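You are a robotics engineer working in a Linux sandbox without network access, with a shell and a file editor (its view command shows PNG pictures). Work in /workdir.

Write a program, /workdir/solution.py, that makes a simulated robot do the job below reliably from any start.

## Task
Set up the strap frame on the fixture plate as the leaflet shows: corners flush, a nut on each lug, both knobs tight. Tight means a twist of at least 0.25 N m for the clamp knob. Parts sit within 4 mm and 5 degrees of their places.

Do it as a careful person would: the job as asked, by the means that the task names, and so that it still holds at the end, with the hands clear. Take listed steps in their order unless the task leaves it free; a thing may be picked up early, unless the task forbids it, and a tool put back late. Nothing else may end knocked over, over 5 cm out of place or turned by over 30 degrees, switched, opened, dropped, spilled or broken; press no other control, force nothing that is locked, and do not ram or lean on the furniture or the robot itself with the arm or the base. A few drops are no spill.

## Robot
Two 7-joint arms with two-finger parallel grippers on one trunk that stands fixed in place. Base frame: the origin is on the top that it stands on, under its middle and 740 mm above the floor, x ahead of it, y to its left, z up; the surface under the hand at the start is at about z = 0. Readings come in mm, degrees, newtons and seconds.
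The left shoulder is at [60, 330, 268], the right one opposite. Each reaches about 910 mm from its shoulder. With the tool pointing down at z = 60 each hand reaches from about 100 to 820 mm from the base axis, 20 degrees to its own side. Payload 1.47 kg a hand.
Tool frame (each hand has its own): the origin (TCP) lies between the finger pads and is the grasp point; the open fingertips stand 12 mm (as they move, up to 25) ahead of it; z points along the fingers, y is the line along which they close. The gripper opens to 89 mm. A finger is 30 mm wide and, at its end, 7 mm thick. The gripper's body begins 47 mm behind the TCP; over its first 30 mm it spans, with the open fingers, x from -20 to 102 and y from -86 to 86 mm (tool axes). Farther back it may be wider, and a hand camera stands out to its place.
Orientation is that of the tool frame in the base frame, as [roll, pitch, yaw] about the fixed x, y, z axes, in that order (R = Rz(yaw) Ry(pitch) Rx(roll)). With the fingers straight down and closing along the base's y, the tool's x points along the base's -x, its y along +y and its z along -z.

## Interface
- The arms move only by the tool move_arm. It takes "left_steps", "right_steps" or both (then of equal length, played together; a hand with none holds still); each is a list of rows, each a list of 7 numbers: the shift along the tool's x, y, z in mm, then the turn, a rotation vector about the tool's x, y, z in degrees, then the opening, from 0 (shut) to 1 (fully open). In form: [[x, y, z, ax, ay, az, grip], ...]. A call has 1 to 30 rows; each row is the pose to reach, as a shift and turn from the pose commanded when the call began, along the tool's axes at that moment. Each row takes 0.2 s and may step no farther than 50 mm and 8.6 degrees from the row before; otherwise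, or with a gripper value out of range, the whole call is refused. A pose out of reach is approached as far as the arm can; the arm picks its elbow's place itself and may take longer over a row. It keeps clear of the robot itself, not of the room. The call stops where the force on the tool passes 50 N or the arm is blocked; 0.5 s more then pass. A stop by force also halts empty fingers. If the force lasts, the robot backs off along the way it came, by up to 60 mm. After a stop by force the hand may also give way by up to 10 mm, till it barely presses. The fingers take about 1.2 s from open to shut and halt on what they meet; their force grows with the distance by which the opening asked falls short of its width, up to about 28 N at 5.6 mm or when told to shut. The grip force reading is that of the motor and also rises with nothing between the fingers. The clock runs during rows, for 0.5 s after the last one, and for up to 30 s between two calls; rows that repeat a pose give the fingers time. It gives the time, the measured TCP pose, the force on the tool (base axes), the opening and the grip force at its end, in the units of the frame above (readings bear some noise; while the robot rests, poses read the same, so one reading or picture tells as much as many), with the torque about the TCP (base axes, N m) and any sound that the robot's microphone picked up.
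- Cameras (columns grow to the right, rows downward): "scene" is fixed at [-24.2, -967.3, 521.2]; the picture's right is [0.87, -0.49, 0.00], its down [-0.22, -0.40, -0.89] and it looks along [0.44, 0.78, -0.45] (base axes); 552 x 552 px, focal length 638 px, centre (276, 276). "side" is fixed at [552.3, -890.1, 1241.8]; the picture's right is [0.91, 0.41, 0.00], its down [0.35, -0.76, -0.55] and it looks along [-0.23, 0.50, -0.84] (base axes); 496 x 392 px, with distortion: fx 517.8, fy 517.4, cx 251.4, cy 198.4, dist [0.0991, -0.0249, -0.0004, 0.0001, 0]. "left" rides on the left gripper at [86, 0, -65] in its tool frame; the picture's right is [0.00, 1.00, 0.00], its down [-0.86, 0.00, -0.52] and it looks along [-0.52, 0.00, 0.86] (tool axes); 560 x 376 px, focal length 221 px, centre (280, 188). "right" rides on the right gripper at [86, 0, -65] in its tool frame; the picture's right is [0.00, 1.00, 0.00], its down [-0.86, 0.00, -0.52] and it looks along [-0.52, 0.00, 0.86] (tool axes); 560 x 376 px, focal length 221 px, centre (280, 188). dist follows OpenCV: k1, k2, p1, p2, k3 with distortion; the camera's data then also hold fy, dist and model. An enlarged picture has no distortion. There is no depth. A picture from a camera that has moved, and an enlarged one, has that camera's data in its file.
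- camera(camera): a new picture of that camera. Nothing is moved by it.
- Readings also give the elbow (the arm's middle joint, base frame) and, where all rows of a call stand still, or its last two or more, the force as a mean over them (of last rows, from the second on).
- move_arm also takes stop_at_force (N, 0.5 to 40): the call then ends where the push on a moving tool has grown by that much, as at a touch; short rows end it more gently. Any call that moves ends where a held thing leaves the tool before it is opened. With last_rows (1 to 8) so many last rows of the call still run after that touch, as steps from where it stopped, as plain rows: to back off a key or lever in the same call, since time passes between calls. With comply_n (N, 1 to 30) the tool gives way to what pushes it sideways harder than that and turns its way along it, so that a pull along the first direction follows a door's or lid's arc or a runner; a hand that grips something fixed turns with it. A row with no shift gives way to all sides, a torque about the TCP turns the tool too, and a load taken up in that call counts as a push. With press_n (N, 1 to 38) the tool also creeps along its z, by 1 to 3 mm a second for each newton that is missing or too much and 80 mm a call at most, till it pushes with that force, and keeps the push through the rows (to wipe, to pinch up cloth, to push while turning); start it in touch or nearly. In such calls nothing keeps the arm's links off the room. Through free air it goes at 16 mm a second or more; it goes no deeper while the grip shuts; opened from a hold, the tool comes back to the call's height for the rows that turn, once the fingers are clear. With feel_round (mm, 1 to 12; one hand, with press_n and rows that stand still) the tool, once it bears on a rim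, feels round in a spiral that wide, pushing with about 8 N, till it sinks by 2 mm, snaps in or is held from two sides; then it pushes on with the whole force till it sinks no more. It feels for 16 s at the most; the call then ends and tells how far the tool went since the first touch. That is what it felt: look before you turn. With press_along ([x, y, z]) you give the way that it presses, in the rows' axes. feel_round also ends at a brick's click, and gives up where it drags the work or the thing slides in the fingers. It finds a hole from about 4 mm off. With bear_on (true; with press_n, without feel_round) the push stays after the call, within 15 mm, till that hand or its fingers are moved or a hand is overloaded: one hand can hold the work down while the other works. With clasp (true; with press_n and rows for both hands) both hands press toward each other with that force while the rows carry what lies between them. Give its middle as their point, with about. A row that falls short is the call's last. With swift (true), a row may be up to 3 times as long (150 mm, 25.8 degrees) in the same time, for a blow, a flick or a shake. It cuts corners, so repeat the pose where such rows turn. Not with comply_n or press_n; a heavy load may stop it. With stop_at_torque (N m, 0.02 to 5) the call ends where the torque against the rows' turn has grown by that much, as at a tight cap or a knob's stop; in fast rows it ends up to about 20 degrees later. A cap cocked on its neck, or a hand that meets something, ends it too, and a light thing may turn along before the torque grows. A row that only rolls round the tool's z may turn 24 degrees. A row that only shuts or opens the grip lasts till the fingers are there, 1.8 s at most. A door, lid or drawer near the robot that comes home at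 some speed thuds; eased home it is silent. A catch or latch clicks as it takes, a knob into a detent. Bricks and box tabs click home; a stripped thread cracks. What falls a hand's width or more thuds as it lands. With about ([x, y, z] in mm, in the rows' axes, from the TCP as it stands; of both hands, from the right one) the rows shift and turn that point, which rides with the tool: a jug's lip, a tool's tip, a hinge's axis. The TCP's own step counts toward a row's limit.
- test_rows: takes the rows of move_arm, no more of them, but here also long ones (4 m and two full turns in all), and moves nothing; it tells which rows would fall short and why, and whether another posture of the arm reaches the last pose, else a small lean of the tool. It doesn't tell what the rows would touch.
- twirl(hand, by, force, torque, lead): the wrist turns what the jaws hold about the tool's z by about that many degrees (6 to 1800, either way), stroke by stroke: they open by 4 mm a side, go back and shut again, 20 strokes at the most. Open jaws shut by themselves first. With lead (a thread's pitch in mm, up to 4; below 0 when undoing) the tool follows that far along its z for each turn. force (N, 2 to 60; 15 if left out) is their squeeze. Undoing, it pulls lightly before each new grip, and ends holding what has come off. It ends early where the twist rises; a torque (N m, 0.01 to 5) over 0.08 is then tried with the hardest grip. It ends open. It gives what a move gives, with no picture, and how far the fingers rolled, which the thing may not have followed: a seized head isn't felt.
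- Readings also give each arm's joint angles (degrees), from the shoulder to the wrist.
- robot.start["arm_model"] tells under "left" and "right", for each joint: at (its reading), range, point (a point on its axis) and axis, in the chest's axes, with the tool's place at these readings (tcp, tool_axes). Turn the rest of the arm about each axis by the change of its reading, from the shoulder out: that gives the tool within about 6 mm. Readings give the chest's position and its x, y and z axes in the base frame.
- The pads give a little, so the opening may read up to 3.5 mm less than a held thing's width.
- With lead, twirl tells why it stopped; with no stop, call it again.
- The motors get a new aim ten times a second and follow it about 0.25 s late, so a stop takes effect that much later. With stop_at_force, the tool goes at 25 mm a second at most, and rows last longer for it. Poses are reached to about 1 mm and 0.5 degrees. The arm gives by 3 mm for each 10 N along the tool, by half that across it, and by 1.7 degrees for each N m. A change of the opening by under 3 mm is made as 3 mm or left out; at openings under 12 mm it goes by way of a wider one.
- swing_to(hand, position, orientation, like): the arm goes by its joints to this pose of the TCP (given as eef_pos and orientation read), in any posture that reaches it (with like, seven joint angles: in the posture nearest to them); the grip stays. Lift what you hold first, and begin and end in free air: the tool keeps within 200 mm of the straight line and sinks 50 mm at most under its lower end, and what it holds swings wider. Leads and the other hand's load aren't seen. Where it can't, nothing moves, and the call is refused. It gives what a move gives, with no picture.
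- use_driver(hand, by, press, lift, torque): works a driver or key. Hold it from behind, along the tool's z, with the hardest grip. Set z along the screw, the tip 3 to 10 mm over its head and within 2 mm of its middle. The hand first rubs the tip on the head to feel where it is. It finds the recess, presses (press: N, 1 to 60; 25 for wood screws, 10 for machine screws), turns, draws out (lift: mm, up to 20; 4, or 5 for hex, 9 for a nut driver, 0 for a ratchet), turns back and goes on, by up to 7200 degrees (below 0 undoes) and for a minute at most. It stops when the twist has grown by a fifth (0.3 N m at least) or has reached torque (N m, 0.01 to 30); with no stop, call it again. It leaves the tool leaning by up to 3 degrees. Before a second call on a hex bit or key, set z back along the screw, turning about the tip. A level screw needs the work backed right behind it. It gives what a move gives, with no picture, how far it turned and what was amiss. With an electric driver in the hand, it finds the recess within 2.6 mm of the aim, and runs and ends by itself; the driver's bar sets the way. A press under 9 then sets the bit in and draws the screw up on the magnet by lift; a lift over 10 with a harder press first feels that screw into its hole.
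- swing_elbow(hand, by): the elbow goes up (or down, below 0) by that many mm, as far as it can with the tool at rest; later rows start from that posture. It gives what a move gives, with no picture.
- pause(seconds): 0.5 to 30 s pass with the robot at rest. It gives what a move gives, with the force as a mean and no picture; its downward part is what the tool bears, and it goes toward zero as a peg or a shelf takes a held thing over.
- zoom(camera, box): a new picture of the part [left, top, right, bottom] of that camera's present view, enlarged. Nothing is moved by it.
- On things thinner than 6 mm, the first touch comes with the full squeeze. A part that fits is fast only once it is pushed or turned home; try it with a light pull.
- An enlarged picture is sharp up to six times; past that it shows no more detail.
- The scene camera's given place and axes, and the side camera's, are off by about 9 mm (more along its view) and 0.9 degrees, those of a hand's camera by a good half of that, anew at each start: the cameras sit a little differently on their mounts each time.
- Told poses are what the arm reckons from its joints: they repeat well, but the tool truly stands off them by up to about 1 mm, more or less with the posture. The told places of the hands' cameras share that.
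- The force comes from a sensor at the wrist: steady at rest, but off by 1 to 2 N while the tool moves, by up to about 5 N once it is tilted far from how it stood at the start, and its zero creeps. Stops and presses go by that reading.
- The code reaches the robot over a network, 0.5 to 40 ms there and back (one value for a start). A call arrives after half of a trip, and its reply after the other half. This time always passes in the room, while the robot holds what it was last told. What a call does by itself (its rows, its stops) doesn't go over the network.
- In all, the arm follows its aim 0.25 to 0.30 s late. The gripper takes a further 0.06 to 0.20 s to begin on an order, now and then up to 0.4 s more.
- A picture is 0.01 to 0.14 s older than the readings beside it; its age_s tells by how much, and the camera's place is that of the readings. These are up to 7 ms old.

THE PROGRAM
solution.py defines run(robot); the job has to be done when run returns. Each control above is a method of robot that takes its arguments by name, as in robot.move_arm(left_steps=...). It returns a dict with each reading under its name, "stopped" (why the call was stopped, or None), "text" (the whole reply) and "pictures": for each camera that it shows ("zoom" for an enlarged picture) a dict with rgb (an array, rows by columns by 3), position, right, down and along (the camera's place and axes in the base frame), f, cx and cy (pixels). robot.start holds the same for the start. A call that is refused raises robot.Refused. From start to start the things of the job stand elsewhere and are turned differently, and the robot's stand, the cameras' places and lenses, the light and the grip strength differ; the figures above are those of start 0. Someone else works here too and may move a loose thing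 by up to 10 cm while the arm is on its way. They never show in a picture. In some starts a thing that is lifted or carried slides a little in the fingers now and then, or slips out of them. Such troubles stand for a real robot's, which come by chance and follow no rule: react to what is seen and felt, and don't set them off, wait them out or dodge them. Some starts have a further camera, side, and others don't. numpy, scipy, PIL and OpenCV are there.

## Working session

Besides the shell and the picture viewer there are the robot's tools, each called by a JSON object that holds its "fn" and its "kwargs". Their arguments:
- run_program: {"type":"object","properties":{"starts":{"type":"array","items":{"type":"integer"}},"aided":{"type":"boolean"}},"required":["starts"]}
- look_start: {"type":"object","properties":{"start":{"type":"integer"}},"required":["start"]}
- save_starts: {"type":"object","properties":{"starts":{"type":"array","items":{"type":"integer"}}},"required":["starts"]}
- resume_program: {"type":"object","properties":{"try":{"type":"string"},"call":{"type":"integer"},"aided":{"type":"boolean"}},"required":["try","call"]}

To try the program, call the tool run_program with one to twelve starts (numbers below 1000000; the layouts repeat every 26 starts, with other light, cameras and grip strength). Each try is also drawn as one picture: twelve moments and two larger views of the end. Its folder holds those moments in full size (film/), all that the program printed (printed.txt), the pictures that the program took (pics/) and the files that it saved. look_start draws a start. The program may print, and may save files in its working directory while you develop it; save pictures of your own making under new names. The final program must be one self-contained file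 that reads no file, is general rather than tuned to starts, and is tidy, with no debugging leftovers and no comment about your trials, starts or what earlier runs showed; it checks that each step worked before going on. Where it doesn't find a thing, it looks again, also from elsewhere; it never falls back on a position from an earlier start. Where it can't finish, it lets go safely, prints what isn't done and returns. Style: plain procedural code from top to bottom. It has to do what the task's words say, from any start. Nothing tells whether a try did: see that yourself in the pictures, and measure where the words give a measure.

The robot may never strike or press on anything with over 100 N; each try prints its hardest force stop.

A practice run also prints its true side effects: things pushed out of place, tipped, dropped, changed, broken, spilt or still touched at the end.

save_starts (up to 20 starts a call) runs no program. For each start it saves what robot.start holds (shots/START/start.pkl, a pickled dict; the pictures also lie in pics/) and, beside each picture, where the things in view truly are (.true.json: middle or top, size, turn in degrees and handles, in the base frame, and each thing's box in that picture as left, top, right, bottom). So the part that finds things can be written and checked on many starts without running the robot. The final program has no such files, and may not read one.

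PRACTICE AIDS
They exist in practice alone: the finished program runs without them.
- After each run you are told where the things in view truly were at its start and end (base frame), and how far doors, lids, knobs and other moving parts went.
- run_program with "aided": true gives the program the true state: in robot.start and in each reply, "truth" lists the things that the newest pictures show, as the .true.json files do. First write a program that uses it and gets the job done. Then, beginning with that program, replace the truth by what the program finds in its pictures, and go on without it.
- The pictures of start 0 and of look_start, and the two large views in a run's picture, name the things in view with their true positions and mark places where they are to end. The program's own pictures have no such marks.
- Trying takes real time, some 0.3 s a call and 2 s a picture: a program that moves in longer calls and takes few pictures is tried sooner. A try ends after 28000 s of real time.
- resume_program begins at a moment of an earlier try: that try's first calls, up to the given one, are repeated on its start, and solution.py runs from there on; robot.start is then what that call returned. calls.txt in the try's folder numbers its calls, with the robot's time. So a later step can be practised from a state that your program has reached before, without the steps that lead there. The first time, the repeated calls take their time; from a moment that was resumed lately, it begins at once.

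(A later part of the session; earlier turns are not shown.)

```bash
cd /workdir; cat dev/p2b_search.py; cat dev/p2c_find.py
```

```text
# ---------------------------------------------------------------- finding things by their edges

BINS = 8
DIRECTIONS = Rotation.random(200, random_state=0).apply((0, 0, 1))


def silhouettes(model):
    """For each of the directions: points spread over the outline that a shape shows from there, and their tangents."""
    if 'silhouettes' not in model:
        picks = []
        for direction in DIRECTIONS:
            keep, weight = edges_from(model['middle'] + 300 * direction, model, 400)
            run = np.cumsum(weight[keep] * norm(np.cross(model['along'][keep], direction), axis=1))
            picks.append(keep[np.searchsorted(run, run[-1] * (np.arange(36) + 0.5) / 36)])
        model['silhouettes'] = np.float32((model['point'] - model['middle'])[picks]), np.float32(model['along'][picks])
    return model['silhouettes']


def bin_of(x, y):
    return np.rint(np.arctan2(y, x) * (BINS / np.pi)).astype(int) % BINS


def stray_edges(view, others):
    """For each direction and pixel: how strong an edge runs there that none of the known things accounts for."""
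    image = cv2.GaussianBlur(view['rgb'].astype(np.float32), (0, 0), 1.0)
    slopes = [cv2.Sobel(image, -1, *order, scale=0.25) / (cv2.blur(image.mean(2), (9, 9))[..., None] + 25)
              for order in ((1, 0), (0, 1))]
    contrasts = []
    for angle in np.arange(BINS) * np.pi / BINS:
        slope = slopes[1] * np.float32(np.cos(angle)) - slopes[0] * np.float32(np.sin(angle))
        contrasts.append(np.sqrt(slope.mean(2) ** 2 + 3 * slope.var(2)))
    known, fingers = np.zeros((BINS, *image.shape[:2]), np.uint8), finger_mask(view)
    for other in others:
        if other['kind'] in WAYS or 'plate' in other['kind']:
            _, uv, normal, length = outline(view, SHAPES[other['kind']], other['pose'], [o for o in others if o is not other and o['kind'] != 'clutter'], 2000)
            for (u, v), (nx, ny), k in zip(uv, normal, bin_of(normal[:, 1], -normal[:, 0])):
                for layer in (k - 1, k, k + 1):
                    cv2.line(known[layer % BINS], (int(u - 3 * ny), int(v + 3 * nx)), (int(u + 3 * ny), int(v - 3 * nx)), 1, 8)
    layers = []
    for k in range(BINS):
        strength = np.maximum(contrasts[k] - contrasts[k - BINS // 2] - 0.015, 0) * (known[k] == 0) * ~fingers
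        layers.append(np.uint8(255 * strength / (strength + 0.06)))
    return layers


def spread_out(layers, reach):
    """Edge layers widened by so many pixels, less what chance would give in their neighbourhood."""
    disc = cv2.getStructuringElement(cv2.MORPH_ELLIPSE, (2 * reach + 1,) * 2)
    wide = [cv2.GaussianBlur(cv2.dilate(layer, disc), (0, 0), reach / 2) for layer in layers]
    return np.array([np.int8(np.int16(layer) // 2 - cv2.blur(layer, (12 * reach,) * 2) // 3) for layer in wide])


def edge_match(view, layers, model, axes, middles):
    """For many poses, from 0 to 1, how well the shape's outline meets the edge layers; NaN if it is out of view."""
    back = np.float32(inv(view['eye']))
    facing = (np.einsum('nji,nj->ni', axes, np.float32(view['eye'][:3, 3]) - middles) @ np.float32(DIRECTIONS.T)).argmax(1)
    turned = (back[:3, :3] @ axes).transpose(0, 2, 1)
    points, tangents = (values[facing] @ turned for values in silhouettes(model))
    points += apply(back, middles)[:, None]
    rays = points[..., :2] / np.maximum(points[..., 2:], 1)
    u, v = (np.int32(view['centre'][k] + np.float32(view['f']) * rays[..., k]) for k in range(2))
    inside = (u >= 0) & (u < view['size'][0]) & (v >= 0) & (v < view['size'][1])
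    bins = bin_of(*(tangents[..., k] - rays[..., k] * tangents[..., 2] for k in range(2)))
    return np.where(inside.mean(1) > 0.6, (layers[bins, v * inside, u * inside] * inside).mean(1) / 127, np.nan)


def come_to_rest(model, axes, places, ground, rng):
    """Tips shapes over places on the ground till their middles are as low as can be. Gives their axes and middles."""
    xs, ys, heights = ground
    skin = model['skin'] - model['middle']
    skin = np.float32(skin[np.unique(np.rint(skin / max(5, model['radius'] / 9)), axis=0, return_index=True)[1]]).T
    axes, cells = np.float32(axes), np.float32((places - (xs[0], ys[0])) / CELL + 0.5)

    def height(axes, cells):
        i, j = (np.int32(axes[:, k] @ skin / CELL + cells[:, k, None]) for k in range(2))
        under = heights.take(i * len(ys) + j, mode='clip')
        return (under - axes[:, 2] @ skin).max(1)

    z = height(axes, cells)
    for angle in (32, 22, 15, 10, 7, 4, 2):
        first = rng.uniform(0, 2 * np.pi)
        for side in first + np.arange(5) * 0.8 * np.pi:
            tipped = np.float32(turn((angle * np.cos(side), angle * np.sin(side), 0))) @ axes
            lower = height(tipped, cells)
            better = lower < z - 0.2
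            axes[better], z[better] = tipped[better], lower[better]
    return axes, np.float32(np.column_stack([places, z]))


def edge_proposals(views, kind, region, others, count):
    """The poses, however they lean, at which a kind's outline best meets the edges that nothing else accounts for."""
    model, rng = SHAPES[kind], np.random.default_rng(0)
    xs, ys = (np.arange(low - 110, high + 110, CELL) for low, high in region)
    ground = xs, ys, relief([other for other in others if other['kind'] != 'clutter'], xs, ys)
    layers = [spread_out(stray_edges(view, others), 3) for view in views]

    grid = np.stack(np.broadcast_arrays(xs[:, None], ys, ground[2] + 8), axis=2)
    stir = mean_seen([looked_up(view, np.maximum(layer.max(0), 0), grid) for view, layer in zip(views, layers)])
    stir = (cv2.GaussianBlur(stir, (0, 0), 4) ** 2 * (ground[2] < 100))[55:-55, 55:-55].ravel() + 1e-9
    places = grid[55:-55, 55:-55, :2].reshape(-1, 2)[rng.choice(len(stir), 60000, p=stir / stir.sum())]
    odds = np.array([1 + way.period * model['radius'] / 400 for way in WAYS[kind]])
    ways = np.array([way.pose[:3, :3] for way in WAYS[kind]])[rng.choice(len(odds), len(places), p=odds / odds.sum())]
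    axes = turn(np.outer(rng.uniform(0, 360, len(places)), (0, 0, 1))) @ ways

    for survivors, children in ((400, 40), (100, 60), (count, 0)):
        batches = [come_to_rest(model, axes[k:k + 4000], places[k:k + 4000], ground, rng) for k in range(0, len(axes), 4000)]
        scores = np.hstack([[edge_match(view, layer, model, *batch) for view, layer in zip(views, layers)] for batch in batches])
        scores = np.nansum(scores, 0) / (np.isfinite(scores).sum(0) + 1)
        axes, middles = (np.concatenate(part)[np.argsort(-scores)] for part in zip(*batches))
        spots = np.column_stack([middles[:, :2] / 10, 1.5 * np.abs(axes[:, 2, 2])])
        best = np.sort(np.unique(np.rint(spots), axis=0, return_index=True)[1])[:survivors]
        if not children:
            job.dbg = np.sort(scores)[::-1][best]
            return [pose(middles[k], Rotation.from_matrix(axes[k]).as_matrix()) @ pose(-model['middle']) for k in best]
        best = np.repeat(best, children)
        places = middles[best, :2] + rng.normal(0, 2.5, (len(best), 2))
        axes = turn(np.outer(rng.normal(0, min(12, 200 / model['radius']), len(best)), (0, 0, 1))) @ axes[best]


# ---------------------------------------------------------------- finding things

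def best_views(views, thing, others, count=4):
    """The views that show a thing largest and most nearly whole."""
    skin = skin_points(thing)
    skin = skin[::len(skin) // 40 + 1]
    worth = np.array([in_sight(view, skin, others).mean() ** 2 * view['f']
                      / norm(view['eye'][:3, 3] - middle_of(thing)) for view in views])
    return [views[k] for k in np.argsort(-worth)[:count] if worth[k] > 0.1 * worth.max()]


def examine(views, kind, T, others):
    """Fits a kind near a pose, lying level or leaning on something, and tells how sure that is."""
    thing = dict(kind=kind, pose=T, sure=0.0)
    views = best_views(views, thing, others)
    if not views:
        return thing
    thing['pose'], share = fit(views, kind, T, (6, 6, 0, 0, 0, min(25, 500 / SHAPES[kind]['radius'])), others)
    if len(views) > 1 and 0.25 < share < 0.8:
        sway = min(22, 500 / SHAPES[kind]['radius'])
        leaning, better = fit(views, kind, thing['pose'], (4, 4, 6, sway, sway, sway / 2), others, rounds=5)
        lowest = apply(leaning, SHAPES[kind]['corners'])[:, 2].min()
        propped = any(depth_in(other, skin_points(dict(kind=kind, pose=leaning))).max() > -2.5
                      for other in near(thing, others, 10))
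        if better > share + (0.1 if propped else 0.25) and lowest > -2 and abs(lean(leaning) - lean(T)) > 3:
            thing['pose'], share = leaning, better - 0.07
    thing['sure'] = share * ramp(colour_share(views, thing, others), 0.1, 0.5)
    return thing


def find(views, kind, count, others, region):
    """Up to so many things of a kind, the surest first; an unusual way or place to lie counts against them."""
    candidates, found = [], []
    for k, way in enumerate(WAYS[kind] + [None] * (kind in HOLDS)):
        for T in proposals(views, kind, way, region, others, count + 3) if way else edge_proposals(views, kind, region, others, count + 7):
            thing = examine(views, kind, T, others)
            thing['sure'] -= 0.07 * (lean(T) > 3) + 0.07 * (apply(T, SHAPES[kind]['corners'])[:, 2].min() > 16)
            candidates.append(thing)
        found = []
        for thing in sorted(candidates, key=lambda thing: -thing['sure']):
            if thing['sure'] > 0.3 and len(found) < count and not overlaps(thing, others + found):
                found.append(thing)
        if sum(thing['sure'] > 0.65 for thing in found) == count:
            break
    return found


def spot_plate(view):
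    """The plate's rough pose: a blue-grey slab with the yellow stripe along its front. None if it is not seen."""
    xs, ys = (np.arange(low, high, CELL) for low, high in BENCH)
    slab = np.nan_to_num(from_above([view], 'any', xs, ys, PLATE_TOP)[0], nan=0.5)
    yellow, brown = (np.nan_to_num(from_above([view], colour, xs, ys, PLATE_TOP)[0]) for colour in ('brass', 'wood'))
    slab, yellow = slab * (1 - brown), cv2.dilate(yellow, np.ones((5, 5), np.uint8))
    candidates = []
    for yaw in range(0, 360, 4):
        inside, ring = footprint('plate', flat(0, 0, 0, yaw), -1)
        score = filtered(slab, inside - 0.8 * ring)
        for x, y in apply(flat(0, 0, 0, yaw), [(-95, y, 0) for y in range(-135, 136, 30)])[:, :2] / CELL:
            score += 0.05 * np.roll(yellow, (-round(x), -round(y)), (0, 1))
        i, j = np.unravel_index(score.argmax(), score.shape)
        candidates.append((score.max(), xs[i], ys[j], yaw))
    _, x, y, yaw = max(candidates)
    T, _ = fit([view], 'plate', flat(x, y, PLATE_TOP, yaw), (12, 12, 18, 0, 0, 4))
    tipped, share = fit([view], 'plate', T, (3, 3, 3, 1.2, 1.2, 1.2), rounds=2)
    return flat(*tipped[:2, 3], PLATE_TOP, heading(tipped[:, 0])) if share > 0.45 else None


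def find_leaflet(views, plate, others):
    """The leaflet's easel, looked for all over the space behind the plate."""
    fits = []
    for x in range(160, 380, 45):
        for y in range(-150, 151, 60):
            T = plate @ flat(x, y, -PLATE_TOP)
            fits.append(fit(best_views(views, dict(kind='leaflet', pose=T), ()), 'leaflet', T,
                            (30, 40, 0, 0, 0, 10), others, rounds=5))
    T, share = max(fits, key=lambda found: found[1])
    return [dict(kind='leaflet', pose=T)] if share > 0.45 else []


def find_clutter(views, known):
    """Posts that fill whatever else stands near the parts: space where no view sees through to the bare top."""
    xs, ys = (np.arange(low, high, 12.0) for low, high in BENCH)
    parts = [thing for thing in known if thing['kind'] in WAYS]
    solid = cv2.dilate(relief(parts, xs, ys), np.ones((27, 27), np.uint8)) > 0
    solid &= cv2.dilate(relief(known, xs, ys), np.ones((3, 3), np.uint8)) == 0
    tops = np.zeros(solid.shape)
    for z in range(15, 120, 15):
        bare = from_above(views, 'table', xs, ys, z)
        grid = np.stack(np.broadcast_arrays(xs[:, None], ys, z), axis=2)
        for view, cells in zip(views, bare):
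            cells[~in_sight(view, grid.reshape(-1, 3), known).reshape(solid.shape)] = np.nan
        solid &= np.isfinite(bare).any(0) & (np.nan_to_num(bare).max(0) < 0.5)
        solid = cv2.morphologyEx(solid.astype(np.uint8), cv2.MORPH_OPEN, np.ones((4, 4), np.uint8)) > 0
        tops[solid] = z + 10
    return [dict(kind='clutter', pose=flat(xs[i], ys[j], tops[i, j])) for i, j in np.argwhere(tops)]
```

```bash
cd /workdir; cat dev/p3_arm.py
```

```text
# ---------------------------------------------------------------- the arms' reach and room

SIDES = {'left': 1, 'right': -1}
FULL_OPENING = 89
HIGH = 150


def chain(hand, angles):
    """For rows of joint angles: the tool's poses, and a point and the axis of each joint."""
    model, n = job.robot.start['arm_model'][hand], len(angles)
    axes, place = np.tile(np.eye(3), (n, 1, 1)), np.tile(job.robot.start['chest position'], (n, 1))
    points, hinges = [], []
    for point, hinge, change in zip(np.array(model['point']), np.array(model['axis']), (angles - model['at']).T):
        points.append(axes @ point + place)
        hinges.append(axes @ hinge)
        axes = axes @ turn(np.outer(change, hinge / norm(hinge)))
        place = points[-1] - axes @ point
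    poses = np.tile(np.eye(4), (n, 1, 1))
    poses[:, :3, :3], poses[:, :3, 3] = axes @ np.transpose(model['tool_axes']), axes @ model['tcp'] + place
    return poses, np.stack(points, 1), np.stack(hinges, 1)


def shoulder(hand):
    return np.add(job.robot.start['chest position'], job.robot.start['arm_model'][hand]['point'][0])


def postures(hand, poses, seeds=None):
    """Joint angles with the elbow up for tool poses, and how far each keeps from its ends (below 0: out of reach)."""
    model, poses = job.robot.start['arm_model'][hand], np.array(poses)
    low, high = (np.array(model['range']) + (4, -4)).T
    angles = seeds
    if seeds is None:
        angles = np.tile((0.0, -10, 0, 50, 0, 60, 0), (len(poses), 1))
        angles[:, 0] = heading((poses[:, :3, 3] - 150 * poses[:, :3, 2] - shoulder(hand)).T) * model['axis'][0][2]
        reached, _, hinges = chain(hand, angles)
        have, want = reached[:, :3, 1], poses[:, :3, 1]
        angles[:, 6] = heading(((have * want).sum(1), (np.cross(have, want) * hinges[:, 6]).sum(1)))
    for k in range(45):
        reached, points, hinges = chain(hand, angles)
        miss = np.hstack([(poses - reached)[:, :3, 3] / 300,
                          np.radians(rotvec_of(poses[:, :3, :3] @ reached[:, :3, :3].transpose(0, 2, 1)))])
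        rates = np.concatenate([np.cross(hinges, reached[:, None, :3, 3] - points) / 300, hinges], 2)
        solve = rates @ inv(rates.transpose(0, 2, 1) @ rates + 1e-3 * np.eye(6))
        ease = 0.3 * (np.clip(angles, low + 15, high - 15) - angles) - angles * (0, 0, 0.15, 0, 0.05, 0, 0)
        ease = np.radians(ease) * (k < 35)
        step = np.degrees(np.einsum('nij,nj->ni', solve, miss - np.einsum('nij,ni->nj', rates, ease)) + ease)
        angles = np.clip(angles + step / np.maximum(1, np.abs(step).max(1, keepdims=True) / 15), low, high)
    room = np.minimum(angles - low, high - angles).min(1)
    return angles, np.where((norm(miss, axis=1) < 0.003) & links_clear(hand, reached, points), room, -1)


def links_clear(hand, poses, points):
    """Whether the forearm, the wrist and the camera keep off the bench, the other arm and the tall things."""
    links = np.concatenate([np.linspace(points[:, 3], points[:, 4], 6), points[None, :, 6]])
    other, = (shoulder(name)[:2] for name in SIDES if name != hand)
    clear = ((links[..., 2] > 110) & (norm((links[..., :2] - other) / (210, 165), axis=2) > 1)).all(0)
    clear &= norm(((poses @ job.lens[hand]['mount'][:, 3])[:, :2] - other) / (160, 125), axis=1) > 1
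    for thing in job.things:
        if thing['kind'] in ('leaflet', 'stand'):
            clear &= (depth_in(thing, links) < -65).all(0)
    return clear


def all_but(*left_out):
    return [thing for thing in job.things if not any(thing is other for other in left_out)]


def obstacles(*left_out):
    points = np.vstack([skin_points(thing) for thing in all_but(*left_out)])
    return by_y(points[points[:, 2] > 1])


def clearance(T, boxes, points, bench=0):
    """The least distance of boxes that ride on a pose from points, sorted by y, and from the bench, up to 30."""
    boxes = np.array(boxes)
    middles, halves = boxes.mean(1), (boxes[:, 1] - boxes[:, 0]) / 2
    centres, spans = apply(T, middles), halves @ np.abs(T[:3, :3].T)
    low, high = (centres - spans).min(0), (centres + spans).max(0)
    least = min(30, low[2] - bench)
    if least > 0:
        points = points[slice(*np.searchsorted(points[:, 1], (low[1] - least, high[1] + least)))]
        local = apply(inv(T), points[((points > low - least) & (points < high + least)).all(1)])
        local = local[((local > boxes.min((0, 1)) - least) & (local < boxes.max((0, 1)) + least)).all(1)]
        outside = np.maximum(np.abs(local - middles[:, None]) - halves[:, None], 0)
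        least = min(least, np.sqrt(np.einsum('ijk,ijk->ij', outside, outside).min(initial=1e6)))
    return least


def hand_room(hand, T, points):
    """The clearance of a hand at a pose, with its present opening and with what it holds."""
    width = job.reading[hand + '_grip_width']
    room = clearance(T, finger_boxes(width, width) + BODY_BOXES, points)
    if job.held:
        room = min(room, clearance(T @ job.held['in_hand'], [SHAPES[job.held['kind']]['bounds']], points))
    return room


# ---------------------------------------------------------------- moving

def call(control, **arguments):
    reply = getattr(job.robot, control)(**arguments)
    job.reading.update(reply)
    return reply


def tool(hand):
    axes = Rotation.from_euler('xyz', job.reading[hand + '_orientation'], degrees=True).as_matrix()
    return pose(job.reading[hand + '_eef_pos'], axes)


def rows_through(hand, poses, step=45):
    rows, last = [], job.aim[hand]
    for T in poses:
        shift, twist = (T - last)[:3, 3], rotvec_of(T[:3, :3] @ last[:3, :3].T)
        n = int(max(norm(shift) / step, norm(twist) / 8)) + 1
        for part in np.arange(1, n + 1) / n:
            row = inv(job.aim[hand]) @ pose(last[:3, 3] + part * shift, turn(part * twist) @ last[:3, :3])
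            rows.append([*row[:3, 3], *rotvec_of(row[:3, :3]), job.opening[hand] / FULL_OPENING])
        last = T
    return {hand + '_steps': np.array(rows).tolist()}


def settle(hand, T, reply):
    """Notes where a move has left the hand and checks that it still has its load. Tells whether it got there."""
    distance, angle = apart(tool(hand), T)
    arrived = not reply['stopped'] and distance < 2.5 and angle < 2
    job.aim[hand] = T if arrived else tool(hand)
    if job.held:
        job.held['pose'] = tool(hand) @ job.held['in_hand']
        if job.reading[hand + '_grip_width'] < max(job.held['width'] - 4.5, 0.6) or 'left the' in str(reply['stopped']):
            lost, job.held = job.held, None
            lost['sure'] = 0
            raise Trouble(f"the {lost['kind']} has slipped out of the fingers")
    return arrived


def move(hand, *poses, step=45, **options):
    return settle(hand, poses[-1], call('move_arm', **rows_through(hand, poses, step), **options))


def feel(hand, T, force):
    """Goes slowly to a pose, or till the hand or its load touches something."""
    start, way = job.aim[hand][:3, 3], (T - job.aim[hand])[:3, 3]
    arrived = move(hand, T, step=max(2.5, norm(way) / 25), stop_at_force=force)
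    if not arrived:
        job.aim[hand] = pose(start + way * ((tool(hand)[:3, 3] - start) @ way) / (way @ way), T[:3, :3])
    return arrived


def centre_on(hand, T):
    """Takes out what the joints fall short of a pose, sideways."""
    for _ in range(3):
        miss = (T - tool(hand))[:2, 3]
        if norm(miss) < 0.45 or not feel(hand, flat(*miss) @ job.aim[hand], 6):
            return


def set_grip(hand, width):
    job.opening[hand] = min(width, FULL_OPENING)
    move(hand, job.aim[hand])


def swing(hand, T, angles):
    orientation = Rotation.from_matrix(T[:3, :3]).as_euler('xyz', degrees=True)
    reply = call('swing_to', hand=hand, position=T[:3, 3].tolist(), orientation=orientation.tolist(),
                 like=angles.tolist())
    call('pause', seconds=0.5)
    return settle(hand, T, reply)


def clear_swing(hand, start, end, points):
    """Poses and joint angles along a swing between two postures. None if something is in its way."""
    path = np.linspace(start, end, 12 * (int(abs(end[0] - start[0]) / 65) + 1) + 1)
    poses, joints, _ = chain(hand, path)
    fouls = ~links_clear(hand, poses, joints)
    if fouls[fouls.argmin():].any():
        return None
    gaps = [hand_room(hand, P, points) for P in poses]
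    if min(gaps) < min(22, gaps[0] - 3, gaps[-1] - 3) or min(gaps[2:]) <= 0:
        return None
    return list(zip(poses[12:-1:12], path[12:-1:12]))


def aloft(hand, T, part):
    """The pose that lies this part of the way from T to the open space over the bench, fingers down."""
    out = (np.clip(T[0, 3], 290, 400), T[1, 3]) - shoulder(hand)[:2]
    place = (*shoulder(hand)[:2] + out / norm(out) * np.clip(norm(out), 320, 540), 350)
    righting = np.degrees(np.cross(T[:3, 2], (0, 0, -1)))
    return pose(T[:3, 3] + part * (place - T[:3, 3]), turn(part * righting) @ T[:3, :3])


def route_to(hand, T, by_open_space):
    """The poses and joint angles of the fewest swings that take a hand to a pose. None if there is no way."""
    here, points, legs = tool(hand), obstacles(job.held), {}
    out = T[:2, 3] + here[:2, 3] - 2 * shoulder(hand)[:2]
    stops = [here, raised(here, 90), aloft(hand, here, 0.45), aloft(hand, here, 1),
             pose((*shoulder(hand)[:2] + 380 * out / norm(out), 350), hand_axes(heading(out) + 180, 0)),
             aloft(hand, T, 1), aloft(hand, T, 0.45), raised(T, 90), T]
    angles, room = postures(hand, stops)
    angles[0] = job.reading[hand + '_joint angles']

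    def leg(a, b):
        if (a, b) not in legs:
            legs[a, b] = clear_swing(hand, angles[a], angles[b], points) if min(room[b], room[8]) >= 0 else None
        return legs[a, b]

    for between in (picked for n in range(6) for picked in combinations(range(1, 8), n)):
        route = list(zip((0, *between), (*between, 8)))
        if (not by_open_space or {3, 5} <= set(between)) and all(leg(a, b) is not None for a, b in route):
            return [stop for a, b in route for stop in leg(a, b) + [(stops[b], angles[b])]]
    return None


def travel(hand, T):
    """Takes a hand through free air to a pose. Tells whether it got there."""
    for by_open_space in (False, True):
        route = route_to(hand, T, by_open_space)
        try:
            return bool(route) and all(swing(hand, *stop) for stop in route)
        except job.robot.Refused:
            continue
    return False


def overhead(T):
    """The pose in free air from which a hand comes down to T."""
    rise, back = max(0, HIGH - T[2, 3]), -T[:2, 2]
    return flat(*back * 0.6 * rise * min(1, 0.5 / max(norm(back), 0.01))) @ backed(T, rise)


def rise(hand):
    """Straight up off the work, then on into free air."""
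    T = job.aim[hand]
    if T[2, 3] < 120:
        move(hand, backed(T, min(50, HIGH - T[2, 3])), overhead(T), step=25)


def park(hand):
    rise(hand)
    set_grip(hand, 0)
    side = SIDES[hand]
    rest = pose(shoulder(hand) + (0, side * 440, -8), hand_axes(-10 * side, 0))
    if not (travel(hand, rest) or travel(hand, rest)):
        raise Trouble(f'the {hand} arm has no way to its rest')


def use(hand):
    """Gives this hand the bench; the other one waits at its side."""
    for other in job.out - {hand}:
        park(other)
    job.out = {hand}


# ---------------------------------------------------------------- looking

def zoom(hand, corners):
    return job.robot.zoom(camera=hand, box=[float(value) for value in corners])['pictures']['zoom']


def view_of(hand, picture):
    return make_view(picture, hand, tool(hand), job.reading[hand + '_grip_width'])


def wide_view(hand):
    return view_of(hand, zoom(hand, (0, 0, *job.lens[hand]['size'])))


def panorama(hand):
    """The whole view at twice the size, joined from four enlarged pictures."""
    wide, (w, h) = wide_view(hand)['rgb'], job.lens[hand]['size'] // 2
    corners = [(x, y) for y in (0, h) for x in (0, w)]
    pictures = [zoom(hand, (x, y, x + w, y + h)) for x, y in corners]
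    tiles = [cv2.convertScaleAbs(picture['rgb'], alpha=wide[y:y + h, x:x + w].mean() / picture['rgb'].mean())
             for picture, (x, y) in zip(pictures, corners)]
    return view_of(hand, dict(pictures[0], rgb=np.vstack([np.hstack(tiles[:2]), np.hstack(tiles[2:])])))


def close_view(hand, thing, margin=8):
    """An enlarged picture of a thing and the margin round it."""
    lens = dict(job.lens[hand], eye=tool(hand) @ job.lens[hand]['mount'] @ job.camera_fix[hand])
    corners = apply(thing['pose'], SHAPES[thing['kind']]['corners'])
    uv = pixels(lens, box(*np.transpose([corners.min(0) - margin, corners.max(0) + margin])))
    low, high = np.clip(uv.min(0), 0, lens['size']), np.clip(uv.max(0), 0, lens['size'])
    half = lens['size'] / 2 * np.clip(((high - low) / lens['size']).max(), 0.2, 1)
    middle = np.clip((low + high) / 2, half, lens['size'] - half)
    return view_of(hand, zoom(hand, (*middle - half, *middle + half)))


def look_from(hand, eye, yaw, tilt):
    """Brings the camera to a place, or to the nearest one that it can take. Tells whether it got there."""
    out = np.subtract(eye[:2], shoulder(hand)[:2])
    poses, points = [], obstacles()
    for lift, least in ((0, 250), (0, 330), (70, 330)):
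        for aside in (0, 20, -20, 40, -40):
            axes = hand_axes(yaw + aside, tilt)
            place = (*shoulder(hand)[:2] + out / norm(out) * max(norm(out), least), eye[2] + lift)
            poses.append(pose(place - axes @ job.lens[hand]['mount'][:3, 3], axes))
    usable = [T for T, room in zip(poses, postures(hand, poses)[1])
              if room > 6 and T[2, 3] > 120 and hand_room(hand, T, points) > 25]
    return any(travel(hand, T) for T in usable[:3])


def look_round(hand, point, distance, take, stops=((45, 25), (140, 5), (225, 22), (310, 5))):
    """Views of a point from several sides."""
    use(hand)
    rise(hand)
    set_grip(hand, 0)
    views = []
    for side, tilt in stops:
        yaw = heading(point - shoulder(hand)) + side
        if look_from(hand, point - distance * hand_axes(yaw, tilt) @ (-0.42, 0, 0.91), yaw, tilt):
            views.append(take(hand))
    return views


def look_over_side(hand, aside=0):
    """Views of this hand's half of the bench."""
    use(hand)
    rise(hand)
    set_grip(hand, 0)
    views, middle = [], job.things[0]['pose'][1, 3]
    for x, y, yaw, tilt in ((300, 170, 0, 38), (300, 470, 0, 38), (450, 440, 180, 27), (400, 160, 180, 27)):
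        if look_from(hand, (x, middle + SIDES[hand] * (y - aside), 400), yaw + aside, tilt):
            views.append(panorama(hand))
    return views
```

```bash
cd /workdir; sed -n 1,330p dev/p4_job.py
```

```text
# ---------------------------------------------------------------- taking stock

def loose(kind=None):
    return [thing for thing in job.things
            if thing['kind'] in HOLDS and 'step' not in thing and kind in (None, thing['kind'])]


def missing(kind):
    return sum(step[0] == kind for step in PLAN) - sum(thing['kind'] == kind for thing in job.things)


def plate_pose():
    return job.things[0]['pose']


def on_plate(thing, margin=15):
    return (np.abs(apply(inv(plate_pose()), middle_of(thing))[:2]) < (100 + margin, 150 + margin)).all()


def open_steps():
    return [step for step in range(len(PLAN)) if not any(thing.get('step') == step for thing in job.things)]


def nearest_twin(thing, goal):
    return min(twins(thing['kind'], goal), key=lambda T: apart(T, thing['pose'])[1])


def nearly_home(thing, goal):
    """Whether a part is on its seat, or a knob on its stud, so that it need not be lifted."""
    shift = (thing['pose'] - goal)[:3, 3]
    if thing['kind'] == 'knob':
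        return norm(shift[:2]) < 5 and lean(thing['pose']) < 12
    return norm(shift[:2]) < (12 if 'tube' in thing['kind'] else 4) and shift[2] < 2.5 and lean(thing['pose']) < 3 and (
        'tube' not in thing['kind'] or apart(nearest_twin(thing, goal), thing['pose'])[1] < 8)


def home_of(thing):
    """The open step at whose place a loose part nearly is. None if there is none."""
    return next((step for step in open_steps()
                 if PLAN[step][0] == thing['kind'] and nearly_home(thing, plate_pose() @ PLAN[step][1])), None)


def get_ready(robot):
    job.__dict__.update(robot=robot, reading=dict(robot.start), held=None, out=set(SIDES), refused=[], bare=None,
                        camera_fix={hand: np.eye(4) for hand in SIDES}, opening=dict.fromkeys(SIDES, 0), surveys=0,
                        shaken=False, table_tint={}, plate={}, lens={}, things=[dict(kind='stand', pose=flat(0, 0))])
    job.aim = {hand: tool(hand) for hand in SIDES}
    for hand in SIDES:
        view = view_of(hand, robot.start['pictures'][hand])
        job.lens[hand] = dict(f=view['f'], centre=view['centre'], size=view['size'],
                              mount=inv(tool(hand)) @ view['told'])
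        job.things.append(dict(kind='column', pose=flat(*shoulder(hand)[:2])))
    for hand in SIDES:
        move(hand, raised(job.aim[hand], max(1, 330 - job.aim[hand][2, 3])))


def find_plate():
    for hand, eye, yaw in (('left', (330, 20, 480), 0), ('right', (330, -150, 480), -20),
                           ('left', (400, 250, 480), 180), ('right', (400, -250, 480), 180)):
        use(hand)
        if look_from(hand, eye, yaw, 25):
            view = wide_view(hand)
            learn_table_tint(view)
            plate = spot_plate(view)
            if plate is not None:
                job.things[:0] = [dict(kind=kind, pose=plate) for kind in ('plate', 'plate fittings')]
                return
    raise Trouble('the fixture plate is not to be seen')


def first_survey():
    """Calibrates both cameras on the plate and finds what stands on the bench."""
    views = []
    for hand in sorted(SIDES, key=lambda hand: hand not in job.out):
        plate = plate_pose()
        far = look_over_side(hand)
        if not far:
            raise Trouble(f'the {hand} camera cannot be brought over the bench')
        learn_table_tint(far[0])
        if not views:
            job.things += find_leaflet(far, plate, job.things)
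        job.plate[hand] = calibrate(look_round(hand, plate[:3, 3], 215, wide_view) + far, plate)
        job.things[0]['pose'] = job.things[1]['pose'] = np.mean(list(job.plate.values()), axis=0)
        views += far
    job.things = [thing for thing in job.things if thing['kind'] != 'leaflet']
    job.things += find_leaflet(views, plate_pose(), job.things)
    for kind in ('rack', 'rail'):
        job.things += find(views, kind, 1, job.things, around(plate_pose()[:3, 3], 440))
    take_stock(views)


def take_stock(views):
    """Finds all parts that are not fitted yet."""
    job.things = [thing for thing in all_but(*loose()) if thing['kind'] != 'clutter']
    for kind in WAYS:
        if kind in HOLDS and missing(kind):
            job.things += find(views, kind, missing(kind), job.things, (BENCH[0], around(plate_pose()[:3, 3], 600)[1]))
    job.things += find_clutter(views, job.things)
    xs, ys = (np.arange(low, high, 5.0) for low, high in BENCH)
    job.bare = np.nan_to_num(from_above(views, 'table', xs, ys, 0)).max(0) > 0.5


def survey():
    """Looks over the whole bench again, from other places than before."""
    job.surveys += 1
    hands = sorted(SIDES, key=lambda hand: hand not in job.out)
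    take_stock([view for hand in hands for view in look_over_side(hand, (0, 35, -35)[job.surveys % 3])])


def nearest_hand(point):
    return min(SIDES, key=lambda hand: abs(norm((point - shoulder(hand))[:2]) - 380) - 80 * (hand in job.out))


def look_for(thing, reach):
    """Looks round a thing's last place, and drops it from the list if it is not within reach of there."""
    point = np.array((*middle_of(thing)[:2], 10))
    job.things = all_but(thing)
    views = look_round(nearest_hand(point), point, 200 + 0.6 * reach, panorama)
    if views:
        found = find(views, thing['kind'], 1, job.things, around(point, reach + SHAPES[thing['kind']]['radius']))
        best = max(found + [examine(views, thing['kind'], thing['pose'], job.things)], key=lambda one: one['sure'])
        if best['sure'] > 0.4 and not overlaps(best, job.things):
            job.things.append(dict(thing, **best, checked=reach < 100))


def doubtful(thing):
    return not thing.get('checked') and (thing['sure'] < 0.5 or lean(thing['pose']) > 1 or on_plate(thing))


def choose(step):
    """The loose part to take for a step. A doubtful one gets a closer look, a missing one a new survey."""
    kind = PLAN[step][0]
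    for surveys_left in (3, 2, 1, 0):
        for _ in range(6):
            parts = [thing for thing in loose(kind) if home_of(thing) in (None, step)]
            if not parts or missing(kind) and surveys_left == 3:
                break
            thing = max(parts, key=lambda thing: 3 * (home_of(thing) == step) + on_plate(thing) + min(thing['sure'], 0.6)
                        + thing['sure'] / 100 - lean(thing['pose']) / 500 - 0.2 * thing.get('failures', 0))
            if not doubtful(thing):
                return thing
            look_for(thing, 40)
        if surveys_left:
            survey()
    raise Trouble(f'no {kind} is to be found')


# ---------------------------------------------------------------- planning a grip

def spaced(axis, offsets, height):
    return [(0, 0, height) + side * offset * axis for offset in offsets for side in (1, -1)[:1 + (offset > 0)]]


# For each kind, the ways to hold it, the best first: the line on which the fingers close, its width there,
# how far the tips may reach past the point that they take, and such points.
X, Y, Z = np.eye(3)
HOLDS = {
    'stop pin': [(Y, 25, (11, 7, 4), spaced(Z, (0, 7), 28)), (Z, 42, (9, 4), [21 * Z])],
    'locating pin': [(Y, 8, (10, 6, 2.5), spaced(Z, (0, 6), 32)), (Y, 15.7, (6, 3), [8 * Z]),
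                     (turn((0, 9.7, 0)) @ Z, 48.5, (4, 2), [24 * Z - 2 * X])],
    'long tube': [(Y, 25, (7, 2, -4, -7.5), spaced(X, (0, 22, 44, 66, 85), 12.5))],
    'short tube': [(Y, 25, (7, 2, -4, -7.5), spaced(X, (0, 13, 26), 12.5)), (X, 72, (9, 2), [12.5 * Z]),
                   (Z, 25, (7, 2), spaced(X, (0, 26), 12.5))],
    'lug': [(X, 58, (4.5, 3, 1.5), spaced(Y, (0, 12), 3)), (Y, 40, (4.5, 3, 1.5), spaced(X, (0, 18), 3)),
            (Z, 6, (6, 3), spaced(X, (21,), 3) + spaced(Y, (13,), 3))],
    'nut': [(Y, 17, (2.4, 1.2, 4.2), [4.5 * Z]), (X, 19.6, (4.2, 2), [4.5 * Z]), (Z, 9, (7, 3), [4.5 * Z])],
    'bar': [(Y, 22, (4.2, 1.5, -1), spaced(X, (0, 18, 36, 50), 5)), (Z, 10, (8, 3), spaced(X, (0, 25, 50), 5))],
    'washer': [(Y, 28, (4.5, 2.3, 1.2), [2.3 * Z]), (Z, 4.6, (6, 3), [2.3 * Z + 9 * X])],
    'knob': [(Y, 39, (9, 4), [20 * Z]), (Y, 18.8, (6, 3), [6 * Z]), (Z, 27.5, (8, 4), [14 * Z])],
}
RELEASES = np.array([hand_axes(0, tilt) @ turn((roll, 0, 0)) for roll in (0, 35, -35) for tilt in range(-42, 63)])


def twins(kind, T):
    """The poses in which a kind is the same to the fingers as in T."""
    if WAYS[kind][0].period > 1 and kind != 'knob':
        return [T @ flat(0, 0, 0, yaw) for yaw in range(0, 360, WAYS[kind][0].period)]
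    first = heading(T[2, :2]) if lean(T) % 180 > 5 else 0
    return [T @ flat(0, 0, 0, first + yaw) for yaw in range(0, 360, 15)]


def downward(options, grip, weight):
    """Of a thing's (cost, pose) options, those at which the hand comes from above, with the cost of its lean."""
    tools = np.array([T for _, T in options]).reshape(-1, 4, 4) @ grip
    leans, rolls = lean(-tools), np.abs(tools[:, 2, 1])
    return [(options[k][0] + weight * (leans[k] + 60 * rolls[k]), options[k][1])
            for k in np.flatnonzero((leans < 66) & (rolls < 0.6) & (tools[:, 2, 0] > -0.8))]


def aims(thing):
    """The ways in which a hand can meet a thing as it lies, the best first."""
    starts, found = [(0, T) for T in twins(thing['kind'], thing['pose'])], []
    for rank, (line, width, depths, points) in enumerate(HOLDS[thing['kind']]):
        for axes in [turn(side * 90 * np.cross(Y, line)) for side in (1, -1)[:1 + (line[2] > 0)]]:
            for point in points:
                for tilt in range(-180, 180, 6):
                    grip = pose(point, axes @ hand_axes(0, tilt)) @ flat(0, 0, -finger_reach(width))
                    picks = downward(starts, grip, 1 / 15)
                    if picks:
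                        found.append(SimpleNamespace(cost=1.5 * rank + norm(point - points[0]) / 18, grip=grip,
                                                     width=width, depths=depths, picks=picks))
    return sorted(found, key=lambda aim: aim.cost + min(cost for cost, _ in aim.picks))


def grips(kind, aim, shifts):
    """Tool poses in a kind's own frame, with the thing deeper or shallower and more or less off the pads' middle."""
    fingers, own = finger_boxes(aim.width + 2.6, aim.width + 14), by_y(SHAPES[kind]['skin'])
    for cost, shift, depth in sorted((0.5 * k + (shift / 8) ** 2, shift, depth)
                                     for shift in shifts for k, depth in enumerate(aim.depths)):
        grip = aim.grip @ flat(shift, 0, depth)
        if clearance(grip, fingers, own, -np.inf) > 0 and clearance(grip, BODY_BOXES, own, -np.inf) > 4:
            yield cost, grip


def room_at(at, width, points):
    """The cost of coming down to a pose and how far the fingers can open there. None if there is no room."""
    for cost, gap in ((0, 7), (0.6, 3.5)):
        fingers = finger_boxes(width, width + 2 * gap)
        for height in (1.6, 12, 30, 50, None):
            P = backed(at, height) if height else overhead(at)
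            finger_room = clearance(P, fingers, points)
            body_room = clearance(P, BODY_BOXES, points) if finger_room >= 1.5 else 0
            if body_room < 6:
                break
            cost += 0.5 / finger_room + 2 * (1 / body_room - 1 / 30)
        else:
            return cost, width + 2 * gap
    return None


def roomiest(options, grip, width, points, hovers=(0,)):
    """The best option at which the hand has room, if need be with the thing hovering over it. Or None."""
    best = None
    for cost, T in sorted(options, key=lambda option: option[0]):
        if best and cost > best.cost - 0.7:
            break
        for hover in hovers:
            room = room_at(raised(T, hover) @ grip, width, points)
            if room:
                if not best or cost + room[0] + hover / 8 < best.cost:
                    best = SimpleNamespace(cost=cost + room[0] + hover / 8, pose=T, hover=hover, opening=room[1])
                break
    return best


def reachable(hand, options, grip):
    """The options that the arm can come down to, with the arm's strain added to their cost."""
    options = [(cost, T) for cost, T in options
               if not any(who == hand and np.less(apart(T @ grip, P), (25, 14)).all() for who, P in job.refused)]
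    if not options:
        return []
    poses = np.array([T @ grip for _, T in options])
    above, room_above = postures(hand, [overhead(P) for P in poses])
    below, room = postures(hand, poses, above)
    room, reach = np.minimum(room, room_above), norm(poses[:, :2, 3] - shoulder(hand)[:2], axis=1)
    strain = ramp(room, 25, 5) + ramp(reach, 450, 750) + np.abs(above[:, 6]) / 900 + np.abs(below[:, [2, 4]]).sum(1) / 120
    return [(cost + extra, T) for (cost, T), extra, spare in zip(options, strain, room) if spare > 3]


def plan_move(thing, goals_for, centred=False):
    """The best hand and grip to take a thing and set it at one of the goals. None if there is none."""
    points, best = obstacles(thing), None
    for aim in aims(thing):
        if best and aim.cost + min(cost for cost, _ in aim.picks) > best.cost - 1.5:
            break
        goals = {hand: downward(goals_for(hand, aim.grip), aim.grip, 1 / 30) for hand in SIDES}
        if not any(goals.values()) or centred and not (aim.cost == 0 and lean(-aim.grip) < 1):
            continue
        variants = list(grips(thing['kind'], aim, (0,) if centred else (0, 5, -5, 9, -9, 12, -12)))
        if not any(room_at(T @ grip, aim.width, points) for _, grip in variants for _, T in aim.picks):
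            continue
        for hand in SIDES:
            picks = goals[hand] and reachable(hand, aim.picks, variants[0][1])
            places = picks and reachable(hand, goals[hand], variants[0][1])
            for extra, grip in variants if places else ():
                cost = aim.cost + extra + 0.2 * (hand not in job.out)
                if best and cost + min(cost for cost, _ in picks) > best.cost - 0.8:
                    break
                pick = roomiest(picks, grip, aim.width, points)
                place = pick and roomiest(places, grip, aim.width, points, (0, 2.5))
                if place and (not best or cost + pick.cost + place.cost < best.cost):
                    best = SimpleNamespace(cost=cost + pick.cost + place.cost, hand=hand, grip=grip,
                                           width=aim.width, pick=pick, place=place)
    return best


def free_spots(thing, hand):
    """Bare places on the bench that are handy for an arm, and not far from a thing or from the plate."""
    xs, ys = (np.arange(low, high, 5.0) for low, high in BENCH)
    room = 5 * cv2.distanceTransform(np.uint8(job.bare & (relief(all_but(thing), xs, ys) == 0)), cv2.DIST_L2, 5)
    away, reach, from_plate = (np.hypot(xs[:, None] - x, ys - y)
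                               for x, y, _ in (middle_of(thing), shoulder(hand), plate_pose()[:3, 3]))
    worth = (np.minimum(room, SHAPES[thing['kind']]['radius'] + 60) - 0.04 * (away + from_plate)
             - 0.4 * np.abs(reach - np.clip(reach, 340, 540)) - 0.5 * np.maximum(130 - xs, 0)[:, None])
    worth, spots = np.float32(np.where((room < 35) | (from_plate > 470), -np.inf, worth)), []
    while len(spots) < 4 and np.isfinite(worth.max()):
        i, j = np.unravel_index(worth.argmax(), worth.shape)
        spots.append((0.02 * (100 - worth[i, j]), xs[i], ys[j]))
        cv2.circle(worth, (int(j), int(i)), 18, -np.inf, -1)
    return spots


def rests(thing, way):
    """The goals, for a hand and a grip, of setting a thing on the bench so that it falls into a way.
    One that will still have to be stood up is to point at the arm, with room on that side."""
    corners, middle, bounds = (SHAPES[thing['kind']][name] for name in ('corners', 'middle', 'bounds'))
    points, on_side, spots = obstacles(thing), 45 < lean(way.pose) < 135, {hand: [] for hand in SIDES}
    bounds = [bounds] + [((-40, -40, 0), (40, 40, 170))] * int(on_side)
    for hand in SIDES:
        for cost, x, y in free_spots(thing, hand):
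            for spot in (flat(x, y, 0, yaw) for yaw in range(0, 360, 30)):
                askew = np.radians(heading((spot @ way.pose)[:, 2]) - heading(shoulder(hand)[:2] - (x, y)))
                if clearance(spot @ way.pose, bounds, points, -np.inf) > 15:
                    spots[hand].append((cost + 1.5 * (1 - np.cos(askew)) * on_side, spot))

    def goals_for(hand, grip):
        leans, axis, goals = RELEASES @ grip[:3, :3].T, 2 * on_side, []
        off, strain = np.abs(lean(leans) - lean(way.pose)), lean(-RELEASES) + 60 * np.abs(RELEASES[:, 2, 1])
        for k in {np.where(off <= most, strain, 999).argmin() for most in (0.6, way.slack / 2, way.slack)
                  if off.min() <= most}:
            axes = turn((0, 0, heading(way.pose[:, axis]) - heading(leans[k][:, axis]))) @ leans[k]
            rest = pose((*-axes[:2] @ middle, -(corners @ axes[2]).min()), axes)
            goals += [(cost + 3 * off[k] / way.slack, spot @ rest) for cost, spot in spots[hand]]
        return goals

    return goals_for
```

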